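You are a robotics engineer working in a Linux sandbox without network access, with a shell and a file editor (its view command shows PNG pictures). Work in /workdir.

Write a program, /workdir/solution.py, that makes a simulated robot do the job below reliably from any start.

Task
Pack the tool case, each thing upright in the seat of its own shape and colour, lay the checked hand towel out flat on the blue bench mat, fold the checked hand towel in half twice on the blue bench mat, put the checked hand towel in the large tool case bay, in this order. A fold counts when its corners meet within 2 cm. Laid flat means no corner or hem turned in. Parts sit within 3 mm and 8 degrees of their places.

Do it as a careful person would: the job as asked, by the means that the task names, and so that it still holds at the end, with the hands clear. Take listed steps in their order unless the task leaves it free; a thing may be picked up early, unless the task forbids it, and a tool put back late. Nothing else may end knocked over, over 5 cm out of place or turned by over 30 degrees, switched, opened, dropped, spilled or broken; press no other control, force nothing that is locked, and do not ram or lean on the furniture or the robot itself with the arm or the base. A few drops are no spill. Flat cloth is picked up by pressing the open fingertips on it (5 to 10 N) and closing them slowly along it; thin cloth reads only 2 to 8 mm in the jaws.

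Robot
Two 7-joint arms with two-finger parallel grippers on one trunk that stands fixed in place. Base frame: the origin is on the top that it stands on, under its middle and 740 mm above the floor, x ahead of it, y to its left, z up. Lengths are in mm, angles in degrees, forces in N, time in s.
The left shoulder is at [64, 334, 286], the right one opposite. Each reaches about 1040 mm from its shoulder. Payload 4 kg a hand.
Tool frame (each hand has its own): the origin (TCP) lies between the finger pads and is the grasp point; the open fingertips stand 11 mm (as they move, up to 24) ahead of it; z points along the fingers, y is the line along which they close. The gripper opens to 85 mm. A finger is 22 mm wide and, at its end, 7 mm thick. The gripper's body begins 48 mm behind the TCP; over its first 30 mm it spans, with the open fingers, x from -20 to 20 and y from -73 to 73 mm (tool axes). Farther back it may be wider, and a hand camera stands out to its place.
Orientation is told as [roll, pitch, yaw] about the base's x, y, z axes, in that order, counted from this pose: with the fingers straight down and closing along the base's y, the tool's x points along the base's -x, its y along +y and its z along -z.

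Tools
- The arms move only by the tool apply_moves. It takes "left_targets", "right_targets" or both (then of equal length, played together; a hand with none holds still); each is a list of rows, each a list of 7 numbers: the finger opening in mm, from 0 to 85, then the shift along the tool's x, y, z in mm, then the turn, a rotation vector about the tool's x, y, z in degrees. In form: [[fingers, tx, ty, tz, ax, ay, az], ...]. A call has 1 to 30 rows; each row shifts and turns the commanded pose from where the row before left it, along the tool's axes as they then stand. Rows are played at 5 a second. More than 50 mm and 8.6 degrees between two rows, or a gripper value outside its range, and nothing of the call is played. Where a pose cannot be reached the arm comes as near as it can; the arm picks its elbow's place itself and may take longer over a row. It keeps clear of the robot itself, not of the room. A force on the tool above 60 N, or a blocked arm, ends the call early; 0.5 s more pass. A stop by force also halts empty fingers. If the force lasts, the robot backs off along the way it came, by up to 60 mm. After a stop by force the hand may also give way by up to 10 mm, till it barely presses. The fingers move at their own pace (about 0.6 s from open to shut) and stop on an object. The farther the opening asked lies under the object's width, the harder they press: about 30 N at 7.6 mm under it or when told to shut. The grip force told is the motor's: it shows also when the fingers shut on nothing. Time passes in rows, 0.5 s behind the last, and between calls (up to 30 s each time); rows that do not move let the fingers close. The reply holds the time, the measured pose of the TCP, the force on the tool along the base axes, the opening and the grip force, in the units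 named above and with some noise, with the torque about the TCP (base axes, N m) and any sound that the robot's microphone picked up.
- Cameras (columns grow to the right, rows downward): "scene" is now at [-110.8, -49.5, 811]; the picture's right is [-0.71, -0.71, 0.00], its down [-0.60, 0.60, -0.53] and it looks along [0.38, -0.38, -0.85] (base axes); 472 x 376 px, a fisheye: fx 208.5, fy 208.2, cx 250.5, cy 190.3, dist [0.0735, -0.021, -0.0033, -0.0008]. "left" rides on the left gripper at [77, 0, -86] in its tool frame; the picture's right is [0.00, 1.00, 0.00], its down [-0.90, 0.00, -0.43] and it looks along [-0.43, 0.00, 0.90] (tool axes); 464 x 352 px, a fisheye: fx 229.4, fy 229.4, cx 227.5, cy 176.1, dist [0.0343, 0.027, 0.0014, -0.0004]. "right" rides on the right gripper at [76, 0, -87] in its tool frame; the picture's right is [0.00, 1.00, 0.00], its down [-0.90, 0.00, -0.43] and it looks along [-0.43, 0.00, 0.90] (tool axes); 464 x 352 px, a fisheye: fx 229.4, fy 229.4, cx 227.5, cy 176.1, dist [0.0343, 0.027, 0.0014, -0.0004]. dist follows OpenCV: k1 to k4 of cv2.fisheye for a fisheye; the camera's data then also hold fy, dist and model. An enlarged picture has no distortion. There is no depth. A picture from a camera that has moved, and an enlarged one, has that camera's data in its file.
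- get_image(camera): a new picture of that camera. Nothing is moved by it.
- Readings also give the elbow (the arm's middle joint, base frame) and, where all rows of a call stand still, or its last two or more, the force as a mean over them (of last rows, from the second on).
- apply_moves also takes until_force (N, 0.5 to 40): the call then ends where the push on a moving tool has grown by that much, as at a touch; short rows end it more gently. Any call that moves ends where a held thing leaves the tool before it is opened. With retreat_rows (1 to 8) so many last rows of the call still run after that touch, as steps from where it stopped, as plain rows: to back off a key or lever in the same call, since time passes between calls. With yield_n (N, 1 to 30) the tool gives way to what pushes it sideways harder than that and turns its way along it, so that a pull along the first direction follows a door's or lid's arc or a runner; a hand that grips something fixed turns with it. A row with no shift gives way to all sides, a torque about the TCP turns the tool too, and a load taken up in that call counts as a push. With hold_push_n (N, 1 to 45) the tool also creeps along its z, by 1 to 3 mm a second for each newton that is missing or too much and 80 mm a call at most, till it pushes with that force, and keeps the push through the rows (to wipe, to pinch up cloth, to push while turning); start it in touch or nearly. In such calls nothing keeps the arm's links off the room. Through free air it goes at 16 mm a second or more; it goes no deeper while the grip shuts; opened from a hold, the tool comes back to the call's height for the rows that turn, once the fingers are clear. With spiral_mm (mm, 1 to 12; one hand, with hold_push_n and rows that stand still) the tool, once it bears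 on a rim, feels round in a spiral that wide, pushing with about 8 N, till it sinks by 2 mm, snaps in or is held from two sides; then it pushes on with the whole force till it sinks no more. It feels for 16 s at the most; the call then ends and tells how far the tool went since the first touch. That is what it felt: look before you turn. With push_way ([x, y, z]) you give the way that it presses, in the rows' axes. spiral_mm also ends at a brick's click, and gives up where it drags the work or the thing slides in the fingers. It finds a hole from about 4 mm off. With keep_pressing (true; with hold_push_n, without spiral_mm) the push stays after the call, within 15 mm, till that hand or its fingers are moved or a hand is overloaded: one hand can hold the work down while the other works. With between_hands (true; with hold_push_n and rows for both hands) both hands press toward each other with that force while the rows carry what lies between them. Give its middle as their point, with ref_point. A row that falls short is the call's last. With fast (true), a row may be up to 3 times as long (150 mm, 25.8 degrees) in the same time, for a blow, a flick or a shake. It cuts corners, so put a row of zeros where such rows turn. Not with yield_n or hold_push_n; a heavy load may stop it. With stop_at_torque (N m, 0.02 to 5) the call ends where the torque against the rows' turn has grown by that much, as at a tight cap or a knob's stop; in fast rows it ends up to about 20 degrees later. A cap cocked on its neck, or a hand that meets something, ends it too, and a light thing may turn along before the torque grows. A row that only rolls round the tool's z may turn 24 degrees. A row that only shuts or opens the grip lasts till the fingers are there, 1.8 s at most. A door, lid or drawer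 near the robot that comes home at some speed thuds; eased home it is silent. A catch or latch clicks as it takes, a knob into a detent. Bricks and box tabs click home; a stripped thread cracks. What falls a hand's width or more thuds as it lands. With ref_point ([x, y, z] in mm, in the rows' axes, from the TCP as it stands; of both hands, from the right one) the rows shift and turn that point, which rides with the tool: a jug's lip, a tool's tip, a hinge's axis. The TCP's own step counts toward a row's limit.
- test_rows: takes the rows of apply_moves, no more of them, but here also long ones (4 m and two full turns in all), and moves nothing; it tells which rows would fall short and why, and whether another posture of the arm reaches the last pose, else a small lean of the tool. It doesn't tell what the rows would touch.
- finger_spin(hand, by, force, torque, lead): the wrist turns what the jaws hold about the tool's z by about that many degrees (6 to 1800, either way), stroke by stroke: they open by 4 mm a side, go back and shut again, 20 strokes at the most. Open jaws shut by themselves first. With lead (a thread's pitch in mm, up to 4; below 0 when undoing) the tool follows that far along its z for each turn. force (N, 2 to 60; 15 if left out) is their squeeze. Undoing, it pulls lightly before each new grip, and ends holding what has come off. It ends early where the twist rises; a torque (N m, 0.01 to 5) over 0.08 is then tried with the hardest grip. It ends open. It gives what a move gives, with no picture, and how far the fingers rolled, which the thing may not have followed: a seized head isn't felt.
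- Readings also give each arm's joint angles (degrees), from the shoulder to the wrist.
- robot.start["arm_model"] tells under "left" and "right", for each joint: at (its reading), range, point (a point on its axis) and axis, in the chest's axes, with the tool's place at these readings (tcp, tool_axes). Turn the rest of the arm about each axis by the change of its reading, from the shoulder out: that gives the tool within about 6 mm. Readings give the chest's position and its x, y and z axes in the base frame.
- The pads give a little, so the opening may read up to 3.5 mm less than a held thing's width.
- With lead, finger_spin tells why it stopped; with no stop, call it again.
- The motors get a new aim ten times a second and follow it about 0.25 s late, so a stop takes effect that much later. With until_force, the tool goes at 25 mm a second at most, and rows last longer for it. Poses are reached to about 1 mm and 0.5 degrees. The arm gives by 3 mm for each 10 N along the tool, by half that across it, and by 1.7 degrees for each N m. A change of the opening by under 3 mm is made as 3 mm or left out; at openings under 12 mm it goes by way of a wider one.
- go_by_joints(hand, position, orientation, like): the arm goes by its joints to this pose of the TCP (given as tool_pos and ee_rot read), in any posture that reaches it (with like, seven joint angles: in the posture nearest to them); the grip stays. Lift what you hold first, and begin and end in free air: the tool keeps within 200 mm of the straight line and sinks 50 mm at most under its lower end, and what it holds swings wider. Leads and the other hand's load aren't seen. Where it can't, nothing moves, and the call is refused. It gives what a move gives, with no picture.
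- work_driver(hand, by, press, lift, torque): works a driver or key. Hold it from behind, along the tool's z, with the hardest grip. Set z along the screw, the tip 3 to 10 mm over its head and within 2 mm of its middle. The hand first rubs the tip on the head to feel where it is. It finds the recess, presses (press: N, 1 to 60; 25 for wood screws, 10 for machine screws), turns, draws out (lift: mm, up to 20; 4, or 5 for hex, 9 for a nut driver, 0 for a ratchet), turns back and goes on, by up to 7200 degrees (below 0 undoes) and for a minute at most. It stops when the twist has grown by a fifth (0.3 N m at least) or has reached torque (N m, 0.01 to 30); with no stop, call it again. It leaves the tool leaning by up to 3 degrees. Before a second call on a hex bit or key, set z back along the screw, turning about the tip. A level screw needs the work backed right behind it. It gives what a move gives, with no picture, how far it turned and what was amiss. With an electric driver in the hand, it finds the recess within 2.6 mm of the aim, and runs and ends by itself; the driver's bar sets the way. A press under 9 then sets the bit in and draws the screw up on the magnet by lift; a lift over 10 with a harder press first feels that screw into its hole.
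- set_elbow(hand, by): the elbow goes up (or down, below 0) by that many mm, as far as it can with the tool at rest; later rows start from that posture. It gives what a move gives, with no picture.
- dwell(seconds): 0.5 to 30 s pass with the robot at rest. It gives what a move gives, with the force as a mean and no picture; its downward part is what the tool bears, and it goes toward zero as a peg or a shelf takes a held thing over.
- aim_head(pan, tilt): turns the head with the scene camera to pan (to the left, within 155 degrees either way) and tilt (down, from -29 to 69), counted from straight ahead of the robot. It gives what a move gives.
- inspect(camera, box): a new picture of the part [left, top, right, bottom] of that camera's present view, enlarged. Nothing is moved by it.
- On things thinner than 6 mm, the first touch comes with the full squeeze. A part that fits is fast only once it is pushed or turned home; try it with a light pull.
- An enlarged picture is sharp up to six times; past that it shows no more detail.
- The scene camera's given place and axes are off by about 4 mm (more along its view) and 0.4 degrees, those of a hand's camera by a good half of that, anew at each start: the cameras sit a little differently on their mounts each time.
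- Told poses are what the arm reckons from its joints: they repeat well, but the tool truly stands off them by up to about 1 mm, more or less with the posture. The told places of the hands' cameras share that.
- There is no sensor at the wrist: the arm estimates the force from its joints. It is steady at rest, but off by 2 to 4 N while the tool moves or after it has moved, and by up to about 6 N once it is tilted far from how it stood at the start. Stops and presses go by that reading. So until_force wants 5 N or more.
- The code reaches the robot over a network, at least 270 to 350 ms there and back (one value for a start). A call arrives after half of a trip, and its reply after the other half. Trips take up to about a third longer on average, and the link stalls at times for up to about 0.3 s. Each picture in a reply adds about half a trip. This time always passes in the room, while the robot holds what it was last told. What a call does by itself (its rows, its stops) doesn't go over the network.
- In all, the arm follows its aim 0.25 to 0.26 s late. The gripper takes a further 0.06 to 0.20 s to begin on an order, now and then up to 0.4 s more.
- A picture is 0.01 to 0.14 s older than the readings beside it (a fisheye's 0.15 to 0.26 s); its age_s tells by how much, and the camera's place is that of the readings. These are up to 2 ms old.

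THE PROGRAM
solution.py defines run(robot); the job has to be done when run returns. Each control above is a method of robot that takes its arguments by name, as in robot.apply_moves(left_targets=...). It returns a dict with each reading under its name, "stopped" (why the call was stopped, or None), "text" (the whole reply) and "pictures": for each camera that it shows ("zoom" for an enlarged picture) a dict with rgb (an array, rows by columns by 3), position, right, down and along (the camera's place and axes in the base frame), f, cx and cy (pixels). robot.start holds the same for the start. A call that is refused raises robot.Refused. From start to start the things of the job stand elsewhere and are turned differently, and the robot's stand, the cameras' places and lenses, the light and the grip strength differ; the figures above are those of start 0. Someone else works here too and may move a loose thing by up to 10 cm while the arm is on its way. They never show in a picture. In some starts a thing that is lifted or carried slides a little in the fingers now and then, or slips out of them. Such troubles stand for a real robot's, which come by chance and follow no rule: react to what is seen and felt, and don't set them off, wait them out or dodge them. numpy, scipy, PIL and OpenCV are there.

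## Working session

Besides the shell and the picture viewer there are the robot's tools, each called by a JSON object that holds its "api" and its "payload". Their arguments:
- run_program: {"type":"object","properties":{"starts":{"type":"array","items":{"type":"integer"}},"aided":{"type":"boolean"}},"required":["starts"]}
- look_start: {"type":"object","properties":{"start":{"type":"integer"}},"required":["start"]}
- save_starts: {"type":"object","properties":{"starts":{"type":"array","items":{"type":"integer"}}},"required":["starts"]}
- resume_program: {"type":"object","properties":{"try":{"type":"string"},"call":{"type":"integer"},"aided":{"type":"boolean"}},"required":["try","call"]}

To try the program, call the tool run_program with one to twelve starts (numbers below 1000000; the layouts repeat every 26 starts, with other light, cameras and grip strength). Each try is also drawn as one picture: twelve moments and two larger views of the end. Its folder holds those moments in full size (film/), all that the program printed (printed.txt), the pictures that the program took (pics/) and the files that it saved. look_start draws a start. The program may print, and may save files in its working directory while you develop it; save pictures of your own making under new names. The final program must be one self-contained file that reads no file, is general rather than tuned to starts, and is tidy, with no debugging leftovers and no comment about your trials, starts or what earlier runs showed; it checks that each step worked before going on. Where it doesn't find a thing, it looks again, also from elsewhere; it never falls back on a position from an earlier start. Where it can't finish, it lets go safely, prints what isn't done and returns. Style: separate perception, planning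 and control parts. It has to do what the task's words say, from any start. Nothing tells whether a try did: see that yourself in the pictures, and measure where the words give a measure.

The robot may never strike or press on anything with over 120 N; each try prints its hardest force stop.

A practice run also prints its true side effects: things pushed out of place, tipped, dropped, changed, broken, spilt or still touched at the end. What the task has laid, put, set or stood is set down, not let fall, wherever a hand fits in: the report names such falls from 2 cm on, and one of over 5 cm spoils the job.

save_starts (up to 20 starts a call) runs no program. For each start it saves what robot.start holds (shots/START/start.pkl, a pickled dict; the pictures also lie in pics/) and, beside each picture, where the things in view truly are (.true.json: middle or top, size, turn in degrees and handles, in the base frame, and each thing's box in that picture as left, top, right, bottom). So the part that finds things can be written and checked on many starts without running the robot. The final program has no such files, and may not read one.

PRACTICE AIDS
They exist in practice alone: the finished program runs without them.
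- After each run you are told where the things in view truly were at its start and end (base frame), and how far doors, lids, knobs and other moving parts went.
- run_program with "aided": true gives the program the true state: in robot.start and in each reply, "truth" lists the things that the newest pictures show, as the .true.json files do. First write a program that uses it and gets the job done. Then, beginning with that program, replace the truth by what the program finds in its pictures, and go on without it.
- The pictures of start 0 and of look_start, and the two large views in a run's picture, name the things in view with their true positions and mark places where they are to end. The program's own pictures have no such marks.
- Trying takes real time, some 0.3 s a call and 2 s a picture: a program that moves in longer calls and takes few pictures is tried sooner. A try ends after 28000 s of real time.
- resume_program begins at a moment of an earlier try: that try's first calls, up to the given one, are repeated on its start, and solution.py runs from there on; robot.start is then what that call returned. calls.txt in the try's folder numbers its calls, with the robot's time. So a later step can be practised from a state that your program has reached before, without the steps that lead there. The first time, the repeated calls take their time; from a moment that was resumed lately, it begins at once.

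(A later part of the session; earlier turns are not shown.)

```bash
cd /workdir; cat src/f_towel_plan.py src/i_towel.py
```

```text
# =============================================================================
# Planning: where to pinch the towel, and how to lay it
# =============================================================================

PINCH_OPENING, PINCH_DEPTH = 40.0, 15.5
ALONG, ACROSS = np.eye(2)


@dataclass(eq=False)
class Pinch:
    """A place to gather the cloth, the way that the gathered ridge runs, and the tip that it goes by."""
    at: np.ndarray
    ridge: float
    tip: Tip = None
    opening: float = PINCH_OPENING


@dataclass(eq=False)
class Hold:
    """One or two pinches to hang the towel from; body is the way in which it lies from them."""
    name: str
    pinches: list
    body: np.ndarray
    drop: float
    worth: float


def corner_pinch(cloth, tip):
    """A pinch beside a corner, or across it where it is folded to a narrow point."""
    if tip.angle < 62:
        return Pinch(tip.at + 25 * tip.inward, heading(tip.inward), tip)
    along = tip.sides[np.argmax(tip.hems)]
    return hem_pinch(cloth, tip, along, turned(along, 90) * np.sign(tip.inward @ turned(along, 90)), 20)


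def hem_pinch(cloth, tip, along, body, inset):
    """A pinch on a hem, this far from a tip, with the outer finger just off the cloth."""
    depths = np.arange(-25.0, 30.0)
    line = tip.at + inset * along + np.outer(depths, body)
    on = cloth.covers(line)
    return Pinch(line[np.argmax(on) if on.any() else 25] + PINCH_DEPTH * body, heading(along), tip)


def holds(cloth):
    """The ways to pick the towel up that should open it further, the most promising first."""
    found = []
    for a, b in permutations(cloth.tips, 2):
        gap, way = norm(b.at - a.at), unit(heading(b.at - a.at))
        side = np.argmax(a.sides @ way)
        body = turned(way, 90) * np.sign(a.sides[1 - side] @ turned(way, 90))
        if -35 < gap - TOWEL_LENGTH < 18 and a.sides[side] @ way > 0.93 and a.sure >= b.sure:
            hem = cloth.hem_between(a.at, b.at, body)
            if a.sure * hem > 0.15:
                pinches = [hem_pinch(cloth, a, way, body, 20), hem_pinch(cloth, b, -way, body, 20)]
                found.append(Hold("long hem", pinches, body, TOWEL_WIDTH, 1.5 + a.sure + hem + b.sure))
        if gap > TOWEL_LENGTH + 22 and way[0] > 0:
            worth = 1.5 + ramp(gap, TOWEL_LENGTH, TOWEL_DIAGONAL) + (a.sure + b.sure) / 4
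            found.append(Hold("diagonal", [corner_pinch(cloth, a), corner_pinch(cloth, b)], turned(way, -90), 230.0, worth))
    for tip in cloth.tips:
        worth = tip.sure + norm(tip.at - cloth.middle) / 500 + 0.2 * ramp(tip.angle, 120, 70)
        found.append(Hold("corner", [corner_pinch(cloth, tip)], tip.inward, TOWEL_DIAGONAL - 20, worth))
    return sorted(found, key=lambda hold: -hold.worth)


def laying(end, trailing, drop, steps=4):
    """Poses that let hanging cloth down along a slope, so that it trails flat behind the hand."""
    return [end.shifted(*(trailing * share * (drop + 20)), share * drop) for share in np.linspace(1, 0, steps + 1)]


@dataclass(eq=False)
class Scoop:
    """A hold on an edge: one finger pins the cloth, and the other sweeps the edge up against it.

    The hold lies inset along the edge from a corner. side is the fingers' lean along the edge.
    """
    corner: np.ndarray
    along: np.ndarray
    body: np.ndarray
    inset: float
    opening: float
    psi: float
    side: float = 0.0

    @property
    def edge(self):
        return self.corner + self.inset * self.along

    @property
    def intake(self):
        """How much cloth the fingers gather."""
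        return self.opening - 13

    def tips_at(self, point, z, lean=0.0, grip=0.0):
        pose = Pose(np.zeros(3), self.psi, lean * self.body + self.side * unit(self.psi), grip)
        dip = grip / 2 * unit(lean)[1] + 11 * abs(unit(self.side)[1])
        return pose.but(at=at_height(point, z + dip) - tip_reach(grip) * pose.axes()[:, 2])

    def pose(self):
        return self.tips_at(self.edge + (self.opening / 2 - 5) * self.body, MAT.height + 2,
                            4.0 * (self.opening > PINCH_OPENING), self.opening)

    def held(self, distance, height):
        """The shut fingers, this far inward of the edge's place and this high over the mat."""
        return self.tips_at(self.edge + distance * self.body, MAT.height + height)

    def moved(self, source, target, turn):
        return replace(self, corner=target + turned(self.corner - source, turn), along=turned(self.along, turn),
                       body=turned(self.body, turn), psi=self.psi + turn)


def middle_of(scoops):
    return np.mean([scoop.corner for scoop in scoops.values()], 0)


def laid_at(scoops, middle, body):
    """Both hands' holds, with the edge's middle at a place and the cloth lying this way from it."""
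    turn = wrap(heading(body) - heading(scoops["right"].body))
    return {hand: scoop.moved(middle_of(scoops), middle, turn) for hand, scoop in scoops.items()}


def laid_on(scoops, free):
    """Both hands' holds, with their corners as near to the free ones as their spacing lets them be."""
    now, wanted = (pair["right"].corner - pair["left"].corner for pair in (scoops, free))
    return laid_at(scoops, middle_of(free), turned(scoops["right"].body, wrap(heading(wanted) - heading(now))))


@dataclass(eq=False)
class Fold:
    """An edge is lifted till the towel hangs; its lower half is laid down, and the edge back onto that."""
    scoops: dict
    length: float
    middle: np.ndarray
    body: np.ndarray

    def rise(self, start, end):
        hang = self.length - start.intake
        return [start.held(start.intake, 20), start.held(start.intake + 0.3 * hang, 0.7 * hang),
                end.held(20, hang + 45), end.held(-25, hang + 40)]

    def lower_half(self, end):
        return [end.held(self.length / 2 + 15, self.length / 2 - end.intake)]

    def upper_half(self, end):
        return [end.held((self.length / 2 + end.intake) / 2, (self.length / 2 - end.intake) / 2 + 10),
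                end.held(end.intake, 10)]


def first_fold(cloth, mat):
    """Along the towel's length, by the corners of its far hem."""
    _, _, right, left = cloth.corners(ALONG)
    way = unit(heading(right - left))
    scoops = {hand: Scoop(corner, along, turned(way, -90), 12.0, PINCH_OPENING, heading(way) + 180)
              for hand, corner, along in (("left", left, way), ("right", right, -way))}
    return Fold(scoops, TOWEL_WIDTH, mat.outward([0, 125]), -ACROSS)


def second_fold(cloth, mat):
    """Across the strip, by its near end; the left hand leans in, to leave the right one room."""
    right, far, _, left = cloth.corners(ALONG)
    body = unit(heading(far - right))
    way, psi = turned(body, 90), heading(body) + 270
    scoops = {"left": Scoop(left, -way, body, 22.0, 58.0, psi, 28.0), "right": Scoop(right, way, body, 14.0, 58.0, psi)}
    return Fold(scoops, TOWEL_LENGTH, mat.outward([-110, 70]), ALONG)


def packet_hold(cloth):
    """A deep hold on the open end of the folded towel."""
    right, far, _, left = cloth.corners(ALONG)
    body = unit(heading(far - right))
    return Scoop(left, turned(body, -90), body, 58.0, 66.0, heading(body) + 270)


def into_bay(start, case):
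    """The hold where it ends in the bay, the way there, and the way down."""
    length, body = TOWEL_LENGTH / 2, unit(case.body.yaw - 90)
    end = start.moved(start.corner + TOWEL_WIDTH / 4 * start.along, case.bay_middle() - length / 2 * body,
                      wrap(heading(body) - heading(start.body)))
    hang = length - start.intake
    way = [start.held(start.intake, 20), start.held(start.intake + 0.3 * hang, 0.7 * hang),
           start.held(start.intake + 0.6 * hang, hang + 70), end.held(length + 5, hang + 70)]
    down = [end.held(length + 5, hang + 20), end.held(start.intake + hang / 2, hang / 2 + 8), end.held(start.intake, 14)]
    return end, way, down


# =============================================================================
# The job: spreading, folding and stowing the towel
# =============================================================================

class TowelHands:
    """Looks at the towel, pinches it and lets it go."""

    def __init__(self, bench):
        self.bench, self.arms = bench, bench.arms
        self.last = None
        self.far_side = bench.mat.at[1] + MAT.width / 2 + 150

    def find(self):
        """Find the towel in a wide picture, from over the mat or from beside it."""
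        mat = self.bench.mat
        for offset in ((230, 200), (60, 100), (230, -100), (400, 200), (-100, 200)):
            if self.bench.go_to_look(mat.outward(offset), 350):
                cloth = Cloth.find(self.arms.wide_view("right"), mat.outward([100, 70]), 900, mat)
                if cloth and cloth.spread > 0.08:
                    return cloth.middle, 170.0
        raise Trouble("the towel is not to be seen")

    def look(self, middle=None, radius=280.0):
        """The whole towel from above, with the hands out of the way."""
        self.bench.park("left")
        for _ in range(4):
            if middle is None:
                middle, radius = self.find()
            spot = np.minimum(middle, [np.inf, self.far_side - 110])
            cloth = None
            if self.bench.go_to_look(spot, 340, 270 if radius > 180 else 180):
                view = self.arms.close_view("right", middle, radius + 20)
                cloth = Cloth.find(view, middle, 2 * radius + 120, self.bench.mat)
            if cloth and cloth.whole:
                self.far_side = max(self.far_side, cloth.outline[:, 1].max() - 40)
                return cloth
            middle, radius = (cloth.middle, min(300.0, radius + 60)) if cloth else (None, None)
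        raise Trouble("the towel can't be seen whole")

    def pinch_pose(self, pinch, flip=0):
        z = self.bench.foot_at(pinch.at) + tip_reach(pinch.opening) + 2
        return Pose(at_height(pinch.at, z), pinch.ridge + flip, grip=pinch.opening)

    def has_room(self, pose):
        points = pose.at + np.vstack(hand_solids(pose.grip)) @ pose.axes().T
        return max(points[:, 1].max(), pose.at[1] + 60) < self.far_side and clearance(pose, [self.bench.case.body]) > 3

    def hover(self, poses):
        """The right hand goes first, since it stands over the towel."""
        arms = self.arms
        arms.go({"right": [poses["right"].backed(90)]})
        arms.raise_elbow("right")
        if "left" in poses:
            arms.tuck_left_elbow()
            arms.go({"left": [poses["left"].backed(90)]})
            arms.tuck_left_elbow()

    def correction(self, hand, tip):
        """How far a tip lies from where it was seen before, by a look from close by."""
        view = self.arms.close_view(hand, tip.at, 75)
        cloth = Cloth.find(view, tip.at, 200, self.bench.mat)
        shifts = [other.at - tip.at for other in cloth.tips if other.inward @ tip.inward > 0.7] if cloth else []
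        shift = min(shifts, key=norm, default=None)
        if shift is not None and norm(shift) < 22:
            return shift
        if cloth and norm(cloth.outline - tip.at).min() < 12:
            return np.zeros(2)
        raise Trouble("it is not where it was")

    def pinch(self, poses):
        """Press the open fingertips on the cloth and close them along it."""
        arms = self.arms
        arms.go({hand: [pose.shifted(z=25)] for hand, pose in poses.items()})
        arms.move({hand: [pose] for hand, pose in poses.items()}, 5.0, until_force=10)
        rows = {hand: [arms.pose(hand)] * 4 + [arms.pose(hand).but(grip=0)] * 3 for hand in poses}
        arms.move(rows, hold_push_n=7)
        self.squeeze(poses)

    def squeeze(self, hands):
        """Wait till the shut fingers press with their full force."""
        for _ in range(4):
            if min(self.arms.state[hand + "_gripper_force"] for hand in hands) > 15:
                break
            self.arms.rest()
        self.still_holding(hands)

    def still_holding(self, hands):
        if any(self.arms.width(hand) < 1.5 for hand in hands):
            raise Trouble("the fingers hold no cloth")

    def release(self, hands):
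        opened = {hand: self.arms.pose(hand).but(grip=PINCH_OPENING + 6) for hand in hands}
        self.arms.move({hand: [pose, pose.shifted(z=30), pose.but(z=max(pose.at[2] + 30, 110))]
                        for hand, pose in opened.items()}, 25.0)


class Spreader:
    """Opens the towel out by hanging it from its corners and laying it down again."""

    def __init__(self, hands):
        self.hands, self.bench, self.arms = hands, hands.bench, hands.arms

    def run(self):
        cloth = self.hands.look()
        for _ in range(6):
            if cloth.lies_flat() and cloth.lies_on(self.bench.mat):
                return cloth
            try:
                hold, poses, paths = self.plan(cloth)
                middle = self.carry_out(hold, poses, paths)
            except Trouble as trouble:
                print(f"towel: {trouble}")
                self.hands.release(HANDS)
                middle = cloth.middle
            cloth = self.hands.look(middle)
        raise Trouble("it won't lie flat")

    def ends(self, hold, pinches):
        """Where the pinches are to be set down, and the way in which the towel then trails from them."""
        mat = self.bench.mat
        if len(pinches) == 1:
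            return [mat.outward([-200, 50])], unit(28.0)
        span = pinches[1].at - pinches[0].at
        trailing = ACROSS * np.sign(hold.body @ turned(span, 90))
        row = 20 - (TOWEL_WIDTH / 2 - PINCH_DEPTH) if trailing[1] > 0 else hold.drop + 15
        return [mat.outward([side * norm(span) / 2, row]) for side in (-1, 1)], trailing

    def path(self, hand, pose, end, turn, trailing, drop):
        """From the pinch up till the towel hangs free, round to the slope, and down it."""
        held, reach = pose.but(grip=0), self.arms.reach[hand]
        last = held.but(at=at_height(end, MAT.height + tip_reach(0) + 4), psi=pose.psi + turn)
        slope = laying(last, trailing, drop)
        room = self.hands.far_side - 70
        slope = [p.but(at=np.minimum(p.at, [np.inf, room, np.inf])) for p in slope]
        rise = [held.shifted(z=40), held.but(at=(held.at + slope[0].at) / 2).but(z=0.75 * drop)]
        return [reach.eased(p, 15.0) for p in rise + slope]

    def plan(self, cloth):
        """The most promising hold that the arms can make, with its poses and paths."""
        for hold in holds(cloth):
            pinches = sorted(hold.pinches, key=lambda pinch: pinch.at @ [1, -0.5])
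            hold = replace(hold, pinches=pinches)
            ends, trailing = self.ends(hold, pinches)
            turn = wrap(heading(trailing) - heading(hold.body))
            poses, paths = {}, {}
            for hand, pinch, end in zip(HANDS[-len(pinches):], pinches, ends):
                reach, options = self.arms.reach[hand], []
                for flip in (0, 180):
                    pose = reach.unwound(self.hands.pinch_pose(pinch, flip))
                    path = self.path(hand, pose, end, turn, trailing, hold.drop)
                    cost = max(arm_cost(reach, pose), *(abs(reach.winding(p)) / 100 for p in path))
                    if cost < np.inf and self.hands.has_room(pose) and all(abs(reach.winding(p)) < 168 for p in path):
                        options.append((cost, pose, path))
                if options:
                    _, poses[hand], paths[hand] = min(options, key=lambda option: option[0])
            if len(poses) == len(pinches) and self.arms.can(
                    {hand: [poses[hand].but(z=110), poses[hand]] + paths[hand] for hand in poses}):
                return hold, poses, paths
        raise Trouble("no hold on it is in reach")

    def carry_out(self, hold, poses, paths):
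        hands = self.hands
        hands.hover(poses)
        shifts = {hand: hands.correction(hand, pinch.tip) for hand, pinch in zip(poses, hold.pinches)}
        hands.pinch({hand: pose.shifted(*shifts[hand]) for hand, pose in poses.items()})
        self.arms.go({hand: path[:3] for hand, path in paths.items()}, 35.0)
        hands.still_holding(poses)
        self.arms.go({hand: path[3:] for hand, path in paths.items()}, 28.0)
        hands.release(poses)
        return np.mean([pose.at[:2] for path in paths.values() for pose in path[2:]], 0)
```

```bash
cd /workdir; cat src/j_fold.py src/g_control.py dev/harness.py dev/towel_trace.py dev/x1.py dev/tail_flat.py dev/build.sh
```

```text
class Folder:
    """Folds the towel in half on the mat."""

    def __init__(self, hands):
        self.hands, self.bench, self.arms = hands, hands.bench, hands.arms

    def in_reach(self, hand, poses):
        reach = self.arms.reach[hand]
        return [reach.eased(reach.unwound(pose), 12.0) for pose in poses]

    def follow(self, paths, step):
        self.arms.go({hand: self.in_reach(hand, path) for hand, path in paths.items()}, step)
        self.hands.still_holding(paths)

    def sighted(self, hand, scoop, radius=65.0):
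        """The hold, by its corner as the hand's camera sees it from close by."""
        middle = scoop.corner + 15 * (scoop.along + scoop.body)
        cloth = Cloth.find(self.arms.close_view(hand, middle, radius), middle, 2 * radius + 60, self.bench.mat, 6.0)
        corner = cloth.corner_near(scoop.corner, scoop.along, scoop.body) if cloth else None
        if corner is None or norm(corner - scoop.corner) > radius - 40:
            raise Trouble("a corner is not where it should be")
        return replace(scoop, corner=corner)

    def scoop(self, scoops):
        """Press the open fingers down, and sweep the edge up against the inner one."""
        arms = self.arms
        poses = {hand: arms.reach[hand].unwound(scoop.pose()) for hand, scoop in scoops.items()}
        if scoops["right"].opening <= PINCH_OPENING:
            return self.hands.pinch(poses)
        arms.go({hand: [pose.shifted(z=20)] for hand, pose in poses.items()})
        for hand, pose in poses.items():
            arms.move({hand: [pose.shifted(z=-4)]}, 5.0, until_force=8)
        arms.move({hand: [arms.pose(hand)] * 4 for hand in poses}, hold_push_n=10, keep_pressing=True)
        rows = {}
        for hand, scoop in scoops.items():
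            pose, wide = arms.pose(hand), scoop.opening
            rows[hand] = [pose.shifted(*(scoop.body * (wide - grip) / 2), tip_reach(grip) - tip_reach(wide)).but(grip=grip)
                          for grip in np.linspace(wide, 12, int(wide / 4) - 2)[1:]]
            rows[hand] += [rows[hand][-1].but(grip=0)] * 3
        arms.move(rows, hold_push_n=10)
        arms.move({hand: [arms.pose(hand).shifted(z=3)] * 2 for hand in scoops})
        self.hands.squeeze(scoops)

    def unscoop(self, scoops):
        """Open with the inner finger at rest, so that the outer one strokes the edge out flat."""
        arms, rows = self.arms, {}
        for hand, scoop in scoops.items():
            pose = arms.pose(hand)
            rows[hand] = [pose] * 4 + [pose.shifted(*(scoop.body * (4 - grip) / 2)).but(grip=grip)
                                       for grip in (*np.linspace(14, scoop.opening, 6), scoop.opening)]
        arms.move(rows, hold_push_n=4)
        arms.go({hand: [arms.pose(hand).shifted(z=30), arms.pose(hand).backed(100)] for hand in scoops}, 25.0)

    def run(self, fold):
        """Make a fold; tells where its middle then lies."""
        self.hands.hover({hand: self.arms.reach[hand].unwound(scoop.pose()) for hand, scoop in fold.scoops.items()})
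        scoops = {hand: self.sighted(hand, scoop) for hand, scoop in fold.scoops.items()}
        self.scoop(scoops)
        ends = laid_at(scoops, fold.middle, fold.body)
        self.follow({hand: fold.rise(scoops[hand], end) for hand, end in ends.items()}, 25.0)
        self.follow({hand: fold.lower_half(end) for hand, end in ends.items()}, 20.0)
        free = {hand: self.sighted(hand, end, 90.0) for hand, end in ends.items()}
        ends = laid_on(ends, free)
        self.follow({hand: fold.upper_half(end) for hand, end in ends.items()}, 15.0)
        self.unscoop(ends)
        return middle_of(ends) + fold.length / 4 * fold.body

    def stow(self, scoop):
        """Carry the folded towel by its open end and lay it in the bay."""
        self.hands.hover({"right": self.arms.reach["right"].unwound(scoop.pose())})
        scoop = self.sighted("right", scoop)
        self.scoop({"right": scoop})
        end, way, down = into_bay(scoop, self.bench.case)
        self.follow({"right": way}, 22.0)
        self.follow({"right": down}, 12.0)
        self.unscoop({"right": end})
        return self.bench.case.bay_middle()


# =============================================================================
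# Control: arms and cameras
# =============================================================================

class Trouble(Exception):
    """A step didn't work out."""


class Arms:
    """Moves the hands to poses in the bench frame, and takes their cameras' pictures."""

    def __init__(self, robot):
        self.robot, self.state = robot, robot.start
        self.grip = {hand: 85.0 for hand in HANDS}
        self.camera_error = {hand: np.zeros(6) for hand in HANDS}
        self.cameras = {}
        self.set_frame(0.0)

    def set_frame(self, yaw):
        self.frame = about_z(yaw)
        start = self.robot.start
        chest = (np.array(start["chest position"]) @ self.frame, self.frame.T @ np.array(start["chest axes"]).T)
        self.reach = {hand: Reach(start["arm_model"][hand], *chest) for hand in HANDS}
        self.psi = {}

    def pose(self, hand):
        """The hand's measured pose, with the opening that it was last told."""
        turn = Rotation.from_euler("xyz", self.state[hand + "_ee_rot"], degrees=True).as_matrix()
        axes = self.frame.T @ turn @ FINGERS_DOWN
        lean = unit(heading(axes[:2, 2])) * np.degrees(np.arccos(np.clip(-axes[2, 2], -1, 1)))
        pose = Pose(np.array(self.state[hand + "_tool_pos"]) @ self.frame, 0.0, lean, self.grip[hand])
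        spin = FINGERS_DOWN @ pose.axes().T @ axes @ FINGERS_DOWN
        pose = pose.but(psi=heading(spin[:2, 0]))
        if hand not in self.psi:
            return self.reach[hand].unwound(pose)
        return pose.but(psi=self.psi[hand] + wrap(pose.psi - self.psi[hand]))

    def width(self, hand):
        return self.state[hand + "_gripper_width"]

    def force(self, hand):
        return np.array(self.state[hand + "_contact_force"]) @ self.frame

    def _steps(self, paths, step, turn):
        """Waypoints cut into rows that both hands play together, each list led by the present pose."""
        lines = {hand: [self.pose(hand).vector()] for hand in paths}
        for targets in zip(*paths.values()):
            changes = {hand: target.vector() - lines[hand][-1] for hand, target in zip(paths, targets)}
            count = max(max(norm(c[:3]) / step, (abs(c[3]) + norm(c[4:6])) / turn) for c in changes.values())
            count = max(1, int(np.ceil(count - 0.03)))
            for hand, change in changes.items():
                lines[hand] += list(lines[hand][-1] + np.outer(np.arange(1, count + 1) / count, change))
        return {hand: [Pose.of(vector) for vector in line] for hand, line in lines.items()}

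    @staticmethod
    def _rows(poses):
        rows = []
        for before, after in zip(poses, poses[1:]):
            axes = before.axes()
            turn = Rotation.from_matrix(axes.T @ after.axes()).as_rotvec(degrees=True)
            rows.append([float(x) for x in (np.clip(after.grip, 0, 85), *((after.at - before.at) @ axes), *turn)])
        return rows

    def move(self, paths, step=45.0, **options):
        """Play each hand's list of poses; False if the move was stopped on the way."""
        lines = self._steps(paths, step, 8.0)
        count = len(next(iter(lines.values()))) - 1
        for first in range(0, count, 30):
            chunk = {hand: line[first:first + 31] for hand, line in lines.items()}
            self.state = self.robot.apply_moves(
                **{hand + "_targets": self._rows(poses) for hand, poses in chunk.items()}, **options)
            for hand, poses in chunk.items():
                self.grip[hand], self.psi[hand] = poses[-1].grip, poses[len(poses) // 2].psi
            if self.state["stopped"]:
                return False
        return True

    def go(self, paths, step=45.0):
        """A move through free air."""
        if not self.move(paths, step):
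            raise Trouble(f"a move was stopped: {self.state['stopped']}")

    def rest(self):
        self.state = self.robot.dwell(seconds=0.5)

    def settle(self, hand, pose):
        """Go to a pose, and once more if the hand comes to rest beside it."""
        for _ in range(3):
            self.go({hand: [pose]}, 25.0)
            now = self.pose(hand)
            if norm((now.at - pose.at)[:2]) < 0.8 and abs(now.psi - pose.psi) < 1:
                break

    def raise_elbow(self, hand):
        """Undo the sideways drift of the elbow that long ways leave behind."""
        if abs(self.state[hand + "_joint angles"][2]) > 25:
            with suppress(self.robot.Refused):
                self.state = self.robot.set_elbow(hand=hand, by=150)

    def tuck_left_elbow(self):
        """Swing the left elbow toward the middle, away from the wall that it drifts to."""
        joints = list(self.state["left_joint angles"])
        if joints[2] < 3:
            joints[2] += 2.6 * (12 - joints[2])
            with suppress(self.robot.Refused):
                self.state = self.robot.go_by_joints(hand="left", position=self.state["left_tool_pos"],
                                                     orientation=self.state["left_ee_rot"], like=joints)

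    def can(self, paths):
        lines = self._steps(paths, 400.0, 45.0)
        try:
            reply = self.robot.test_rows(**{hand + "_targets": self._rows(line) for hand, line in lines.items()})
        except self.robot.Refused:
            return False
        return "fall short" not in reply["text"]

    def _view(self, picture, camera):
        axes = self.frame.T @ np.array([picture["right"], picture["down"], picture["along"]], float).T
        if camera not in HANDS:
            return View(picture, np.array(picture["position"]) @ self.frame, axes)
        pose = self.pose(camera)
        solids = [pose.at + solid @ pose.axes().T for solid in hand_solids(round(self.width(camera)))[:5]]
        view = View(picture, pose.at + pose.axes() @ HAND_CAMERA, axes, solids)
        return view.corrected(self.camera_error[camera])

    def wide_view(self, camera):
        self.rest()
        view = self._view(self.robot.get_image(camera=camera)["pictures"][camera], camera)
        if camera in HANDS:
            self.cameras[camera] = (view.picture, self.pose(camera).axes().T @ view.axes)
        return view

    def camera_at(self, hand, pose):
        """The hand's camera as it would stand at a pose."""
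        if hand not in self.cameras:
            self.wide_view(hand)
        picture, axes = self.cameras[hand]
        return View(picture, pose.at + pose.axes() @ HAND_CAMERA, pose.axes() @ axes)

    def close_view(self, hand, middle, radius, z=0.0):
        """An enlarged picture of a circle on the bench."""
        camera = self.camera_at(hand, self.pose(hand))
        size = np.array(camera.picture["rgb"].shape[1::-1])
        pixels = np.clip(camera.pixels(at_height(middle + radius * unit(np.arange(0, 360, 30)), z)), 0, size)
        side = np.clip(np.ptp(pixels, axis=0).max(), 60, 320)
        corner = np.clip((pixels.min(0) + pixels.max(0) - side) / 2, 0, size - side)
        box = [int(x) for x in (*corner, *(corner + side))]
        self.rest()
        return self._view(self.robot.inspect(camera=hand, box=box)["pictures"]["zoom"], hand)


# ---------------------------------------------------------------- dev harness
import os, pickle, time, traceback, sys
np.set_printoptions(precision=1, suppress=True, linewidth=220)
cv2.setNumThreads(1)
START = int(os.getcwd().split('start')[-1]) if 'start' in os.getcwd() else 0
_LOG = open('log.txt', 'w'); _T0 = time.time(); _A = [None]; _N = [0]; TRUTH = {}
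def log(*a):
    A = _A[0]
    print(f"[{A.state['clock'] if A else 0:.0f}|{time.time()-_T0:.0f}|c{_N[0]}]", *a, file=_LOG, flush=True)
_print = print
def print(*a, **k):
    _print(*a, **k)
    if 'file' not in k: log('PRINT', *a)
def _caller():
    f = sys._getframe(2); names = []
    while f and len(names) < 3:
        if f.f_code.co_name not in ('go', 'move', '_move', 'run', '<lambda>', '_w', 'dev'): names.append(f.f_code.co_name)
        f = f.f_back
    return '<'.join(names[:2])
class Spy:
    def __init__(s, r): s.r = r; s.start = r.start; s.Refused = r.Refused; s.last = None; s.note(r.start)
    def note(s, o):
        for t in o.get('truth', None) or []: TRUTH[t['name']] = t
        s.last = o
    def __getattr__(s, n):
        f = getattr(s.r, n)
        def g(**k):
            _N[0] += 1
            o = f(**k); s.note(o); return o
        return g
_init = Arms.__init__
def _i(s, r): _init(s, r); _A[0] = s
Arms.__init__ = _i
_mv = Arms.move
def _move(s, paths, step=45.0, **o):
    ok = _mv(s, paths, step, **o)
    extra = [l for l in s.state['text'].split('\n') if l and not l.startswith(('clock', 'left_', 'right_', 'chest', 'head', 'left joints', 'right joints', 'truth'))]
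    log(_caller(), *[f"{h[0]} {s.pose(h).vector()} e{(s.pose(h).vector()-paths[h][-1].vector())[:4]} w{s.width(h)} gf{s.state[h+'_gripper_force']} F{s.force(h)} j{np.round(s.state[h+'_joint angles']).astype(int).tolist()} el{(np.array(s.state[h+'_elbow'])@s.frame)[1]:.0f}" for h in paths], (s.state['stopped'] or '')[:90], *[e[:150] for e in extra if not e.startswith('stopped')])
    return ok
Arms.move = _move
_re = Arms.raise_elbow
def _r(s, h):
    a = s.state[h+'_joint angles']; _re(s, h); b = s.state[h+'_joint angles']
    if a is not b: log('elbow', h, np.round(a), np.round(b), s.pose(h).vector())
Arms.raise_elbow = _r
_te = Arms.tuck_left_elbow
def _t(s):
    a = s.state['left_joint angles']; _te(s); b = s.state['left_joint angles']
    if a is not b: log('elbow tuck', np.round(a), np.round(b), s.pose('left').vector())
Arms.tuck_left_elbow = _t
_can = Arms.can
def _c(s, paths):
    ok = _can(s, paths)
    if not ok: log('cannot', _caller(), [p.vector().round().astype(int).tolist() for h in paths for p in paths[h][:3]], s.robot.last['text'][:260].replace('\n', ' '))
    return ok
Arms.can = _c
def tr(name):
    t = TRUTH.get(name)
    if not t: return None
    F = _A[0].frame
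    if 'own_corners' in t: return np.array(t['own_corners']) @ F
    return np.r_[np.array(t['centre']) @ F, t['yaw'] - heading(F[:2, 0]) + (90 if name == 'fuse carton' else 0), t['tilt']]
os.makedirs('views', exist_ok=True)
def _wrapview(name):
    f = getattr(Arms, name)
    def _w(s, *a, **k):
        v = f(s, *a, **k); who = _caller(); fresh = {t['name']: t for t in s.robot.last.get('truth', None) or []}
        pickle.dump(dict(picture=v.picture, position=v.position, axes=v.axes, solids=v.in_the_way, truth=fresh, frame=s.frame, who=who, args=a, pose={h: s.pose(h).vector() for h in HANDS}), open(f'views/{_N[0]:04d}.pkl', 'wb'))
        t = fresh.get('checked hand towel')
        log('view', who, a[0], *([np.round(tr(t['name'])).astype(int).tolist(), 'open', t['lies_open'], 'top', t['top_z']] if t and SHOW_TOWEL[0] else []))
        return v
    setattr(Arms, name, _w)
SHOW_TOWEL = [False]
_wrapview('wide_view'); _wrapview('close_view')
def _show(p):
    if not isinstance(p, Placed): return p
    t = tr(p.kind.name) if p.kind.name != 'bench mat' else None
    return f"{p.kind.name} {p.at} yaw {p.yaw:.1f} foot {p.foot:.1f} s{p.score:.2f}" + (f" TRUE {t} err {p.at-t[:2]} {wrap(p.yaw-t[3],180):.1f}" if t is not None else '')
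def trace(name, show=_show, owner=None):
    f = getattr(owner, name) if owner else globals()[name]
    def _w(*a, **k):
        o = f(*a, **k)
        if o is not None and (owner or sys._getframe(1).f_code.co_name not in ('find_part', 'find_seats', '<dictcomp>', 'find_case') or name == 'mount_error'): log(' ', name, show(o))
        return o
    if owner: setattr(owner, name, _w)
    else: globals()[name] = _w
for _n in ('find_part', 'fit_thing', 'fit_seat', 'find_large'): trace(_n)
trace('find_seats', lambda o: [(k.name.split()[1], p.at.round(1).tolist(), round(p.score, 2)) for k, p in o.items()])
trace('mount_error', lambda o: (o[0].round(2).tolist(), [(k.name.split()[1], p.round(1).tolist()) for k, p in o[1].items()]))
trace('plan', lambda t: f"{t.grip.part.kind.name} grip {t.grip.pose.vector()} -> {t.pose().vector()} cost {t.grip.cost:.1f}/{t.cost:.1f} seated {t.seated}", Packer)
_run = globals().get('run')
def run(robot):
    try: (globals().get('dev') or _run)(Spy(robot))
    except BaseException:
        log(traceback.format_exc()); _print(traceback.format_exc()[-130:])
    log('end, cpu', time.process_time())
RUN = int(os.path.basename(os.getcwd())[:3]) if 'start' in os.getcwd() else 0
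SHOW_TOWEL[0]=True
trace('plan',lambda o:f"{o[0].name} worth {o[0].worth:.2f} "+' '.join(f"{p.at} s{p.tip.sure:.1f} dtrue {norm(tr('checked hand towel')[:,:2]-p.tip.at).min() if TRUTH else -1:.0f}" for p in o[0].pinches)+f" body {o[0].body}",Spreader)
trace('look',lambda c:f"spread {c.spread:.2f} flat {c.lies_flat()} rect {np.hstack(rectangle(c.outline))}",TowelHands)
trace('correction',lambda s:s,TowelHands)
def resumed(robot):
    s0=pickle.load(open(f'/workdir/shots/{START%26}/start.pkl','rb'))
    robot.start=dict(robot.r.dwell(seconds=.5),arm_model=s0['arm_model'])
    arms=Arms(robot); arms.set_frame(-45.); bench=Bench(arms)
    for h in HANDS: arms.grip[h]=min(85.,arms.width(h)) if arms.state[h+'_gripper_force']<1.5 else 0.
    bench.mat=Placed(MAT,np.array([425.,44.5])); bench.case=Case(Placed(CASE,np.array([840.,15.6])),{KINDS[0]:Placed(KINDS[0],np.array([950.,0]))})
    return arms,bench
def corners_now(tag=''):
    c=tr('checked hand towel'); t=TRUTH['checked hand towel']; d=norm(c[:,None]-c[None]); d2=norm(c[:,None,:2]-c[None,:,:2]); near=d<70
    log('CORNERS',tag,np.round(c).astype(int).tolist(),f"gap3 {d[near].max():.0f} gap2 {d2[near].max():.0f} open {t['lies_open']} top {t['top_z']}")
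def _near(p):
    c=tr('checked hand towel'); return ' '.join(str(x[:2]-p) for x in c if norm(x[:2]-p)<40 and x[2]<25)
trace('sighted',lambda s:f"{s.corner} true-seen {_near(s.corner) if TRUTH else ''}",Folder)
_sq=TowelHands.squeeze
def _squeeze(s,hands):
    a=[(s.arms.width(h),s.arms.state[h+'_gripper_force']) for h in hands]
    try: _sq(s,hands)
    finally: log('PINCHED',a,[(s.arms.width(h),s.arms.state[h+'_gripper_force']) for h in hands])
TowelHands.squeeze=_squeeze
_fo=Folder.follow
def _follow(s,paths,step):
    _fo(s,paths,step); p=s.arms.pose('right'); s.arms.close_view('right',p.at[:2]+30*unit(p.psi),75,p.at[2]-30); corners_now('f')
Folder.follow=_follow
def dev(robot):
    arms,bench=resumed(robot); H=TowelHands(bench); F=Folder(H)
    c=H.look(np.array([410.,120]),140); corners_now('packet')
    c=H.look(F.stow(replace(packet_hold(c),opening=(66.,80.)[RUN%2])),140); corners_now('bay')
_cp=corner_pinch
def corner_pinch(cloth,tip):
    v=START%6
    if tip.angle<62: return _cp(cloth,tip)
    k=np.argmax(tip.hems); al=tip.sides[k]; body=turned(al,90)*np.sign(tip.sides[1-k]@turned(al,90))
    if v in (0,1,5):
        p=hem_pinch(cloth,tip,al,body,20 if v==0 else 26); p.opening=(36,46,0,0,0,44)[v]; p.at=p.at+body*(0,5,0,0,0,16)[v]; return p
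    if v in (2,3): return Pinch(tip.at+tip.inward*(40,33)[v-2],heading(tip.inward),tip,(52,40)[v-2])
    return Pinch(tip.at+tip.inward*25,heading(tip.inward)+90,tip,48)
_pi=TowelHands.pinch
def _pinch(s,poses):
    try: _pi(s,poses)
    finally: log('PINCHED',[(h[0],p.grip,s.arms.width(h),s.arms.state[h+'_gripper_force']) for h,p in poses.items()])
TowelHands.pinch=_pinch
def dev(robot):
    arms=Arms(robot); bench=Bench(arms); bench.find_mat(); bench.park('left'); bench.find_case()
    hands=TowelHands(bench)
    try: c=Spreader(hands).run(); print('flat',c.spread,TRUTH['checked hand towel']['lies_open'])
    except Trouble as t: print(t)
#!/bin/bash
# build.sh [tail file]: dev build; build.sh final: clean build
cd /workdir
if [ "$1" = final ]; then cat src/*.py > solution.py; else cat src/*.py dev/harness.py dev/towel_trace.py $1 > solution.py; fi
python3 -m py_compile solution.py
```

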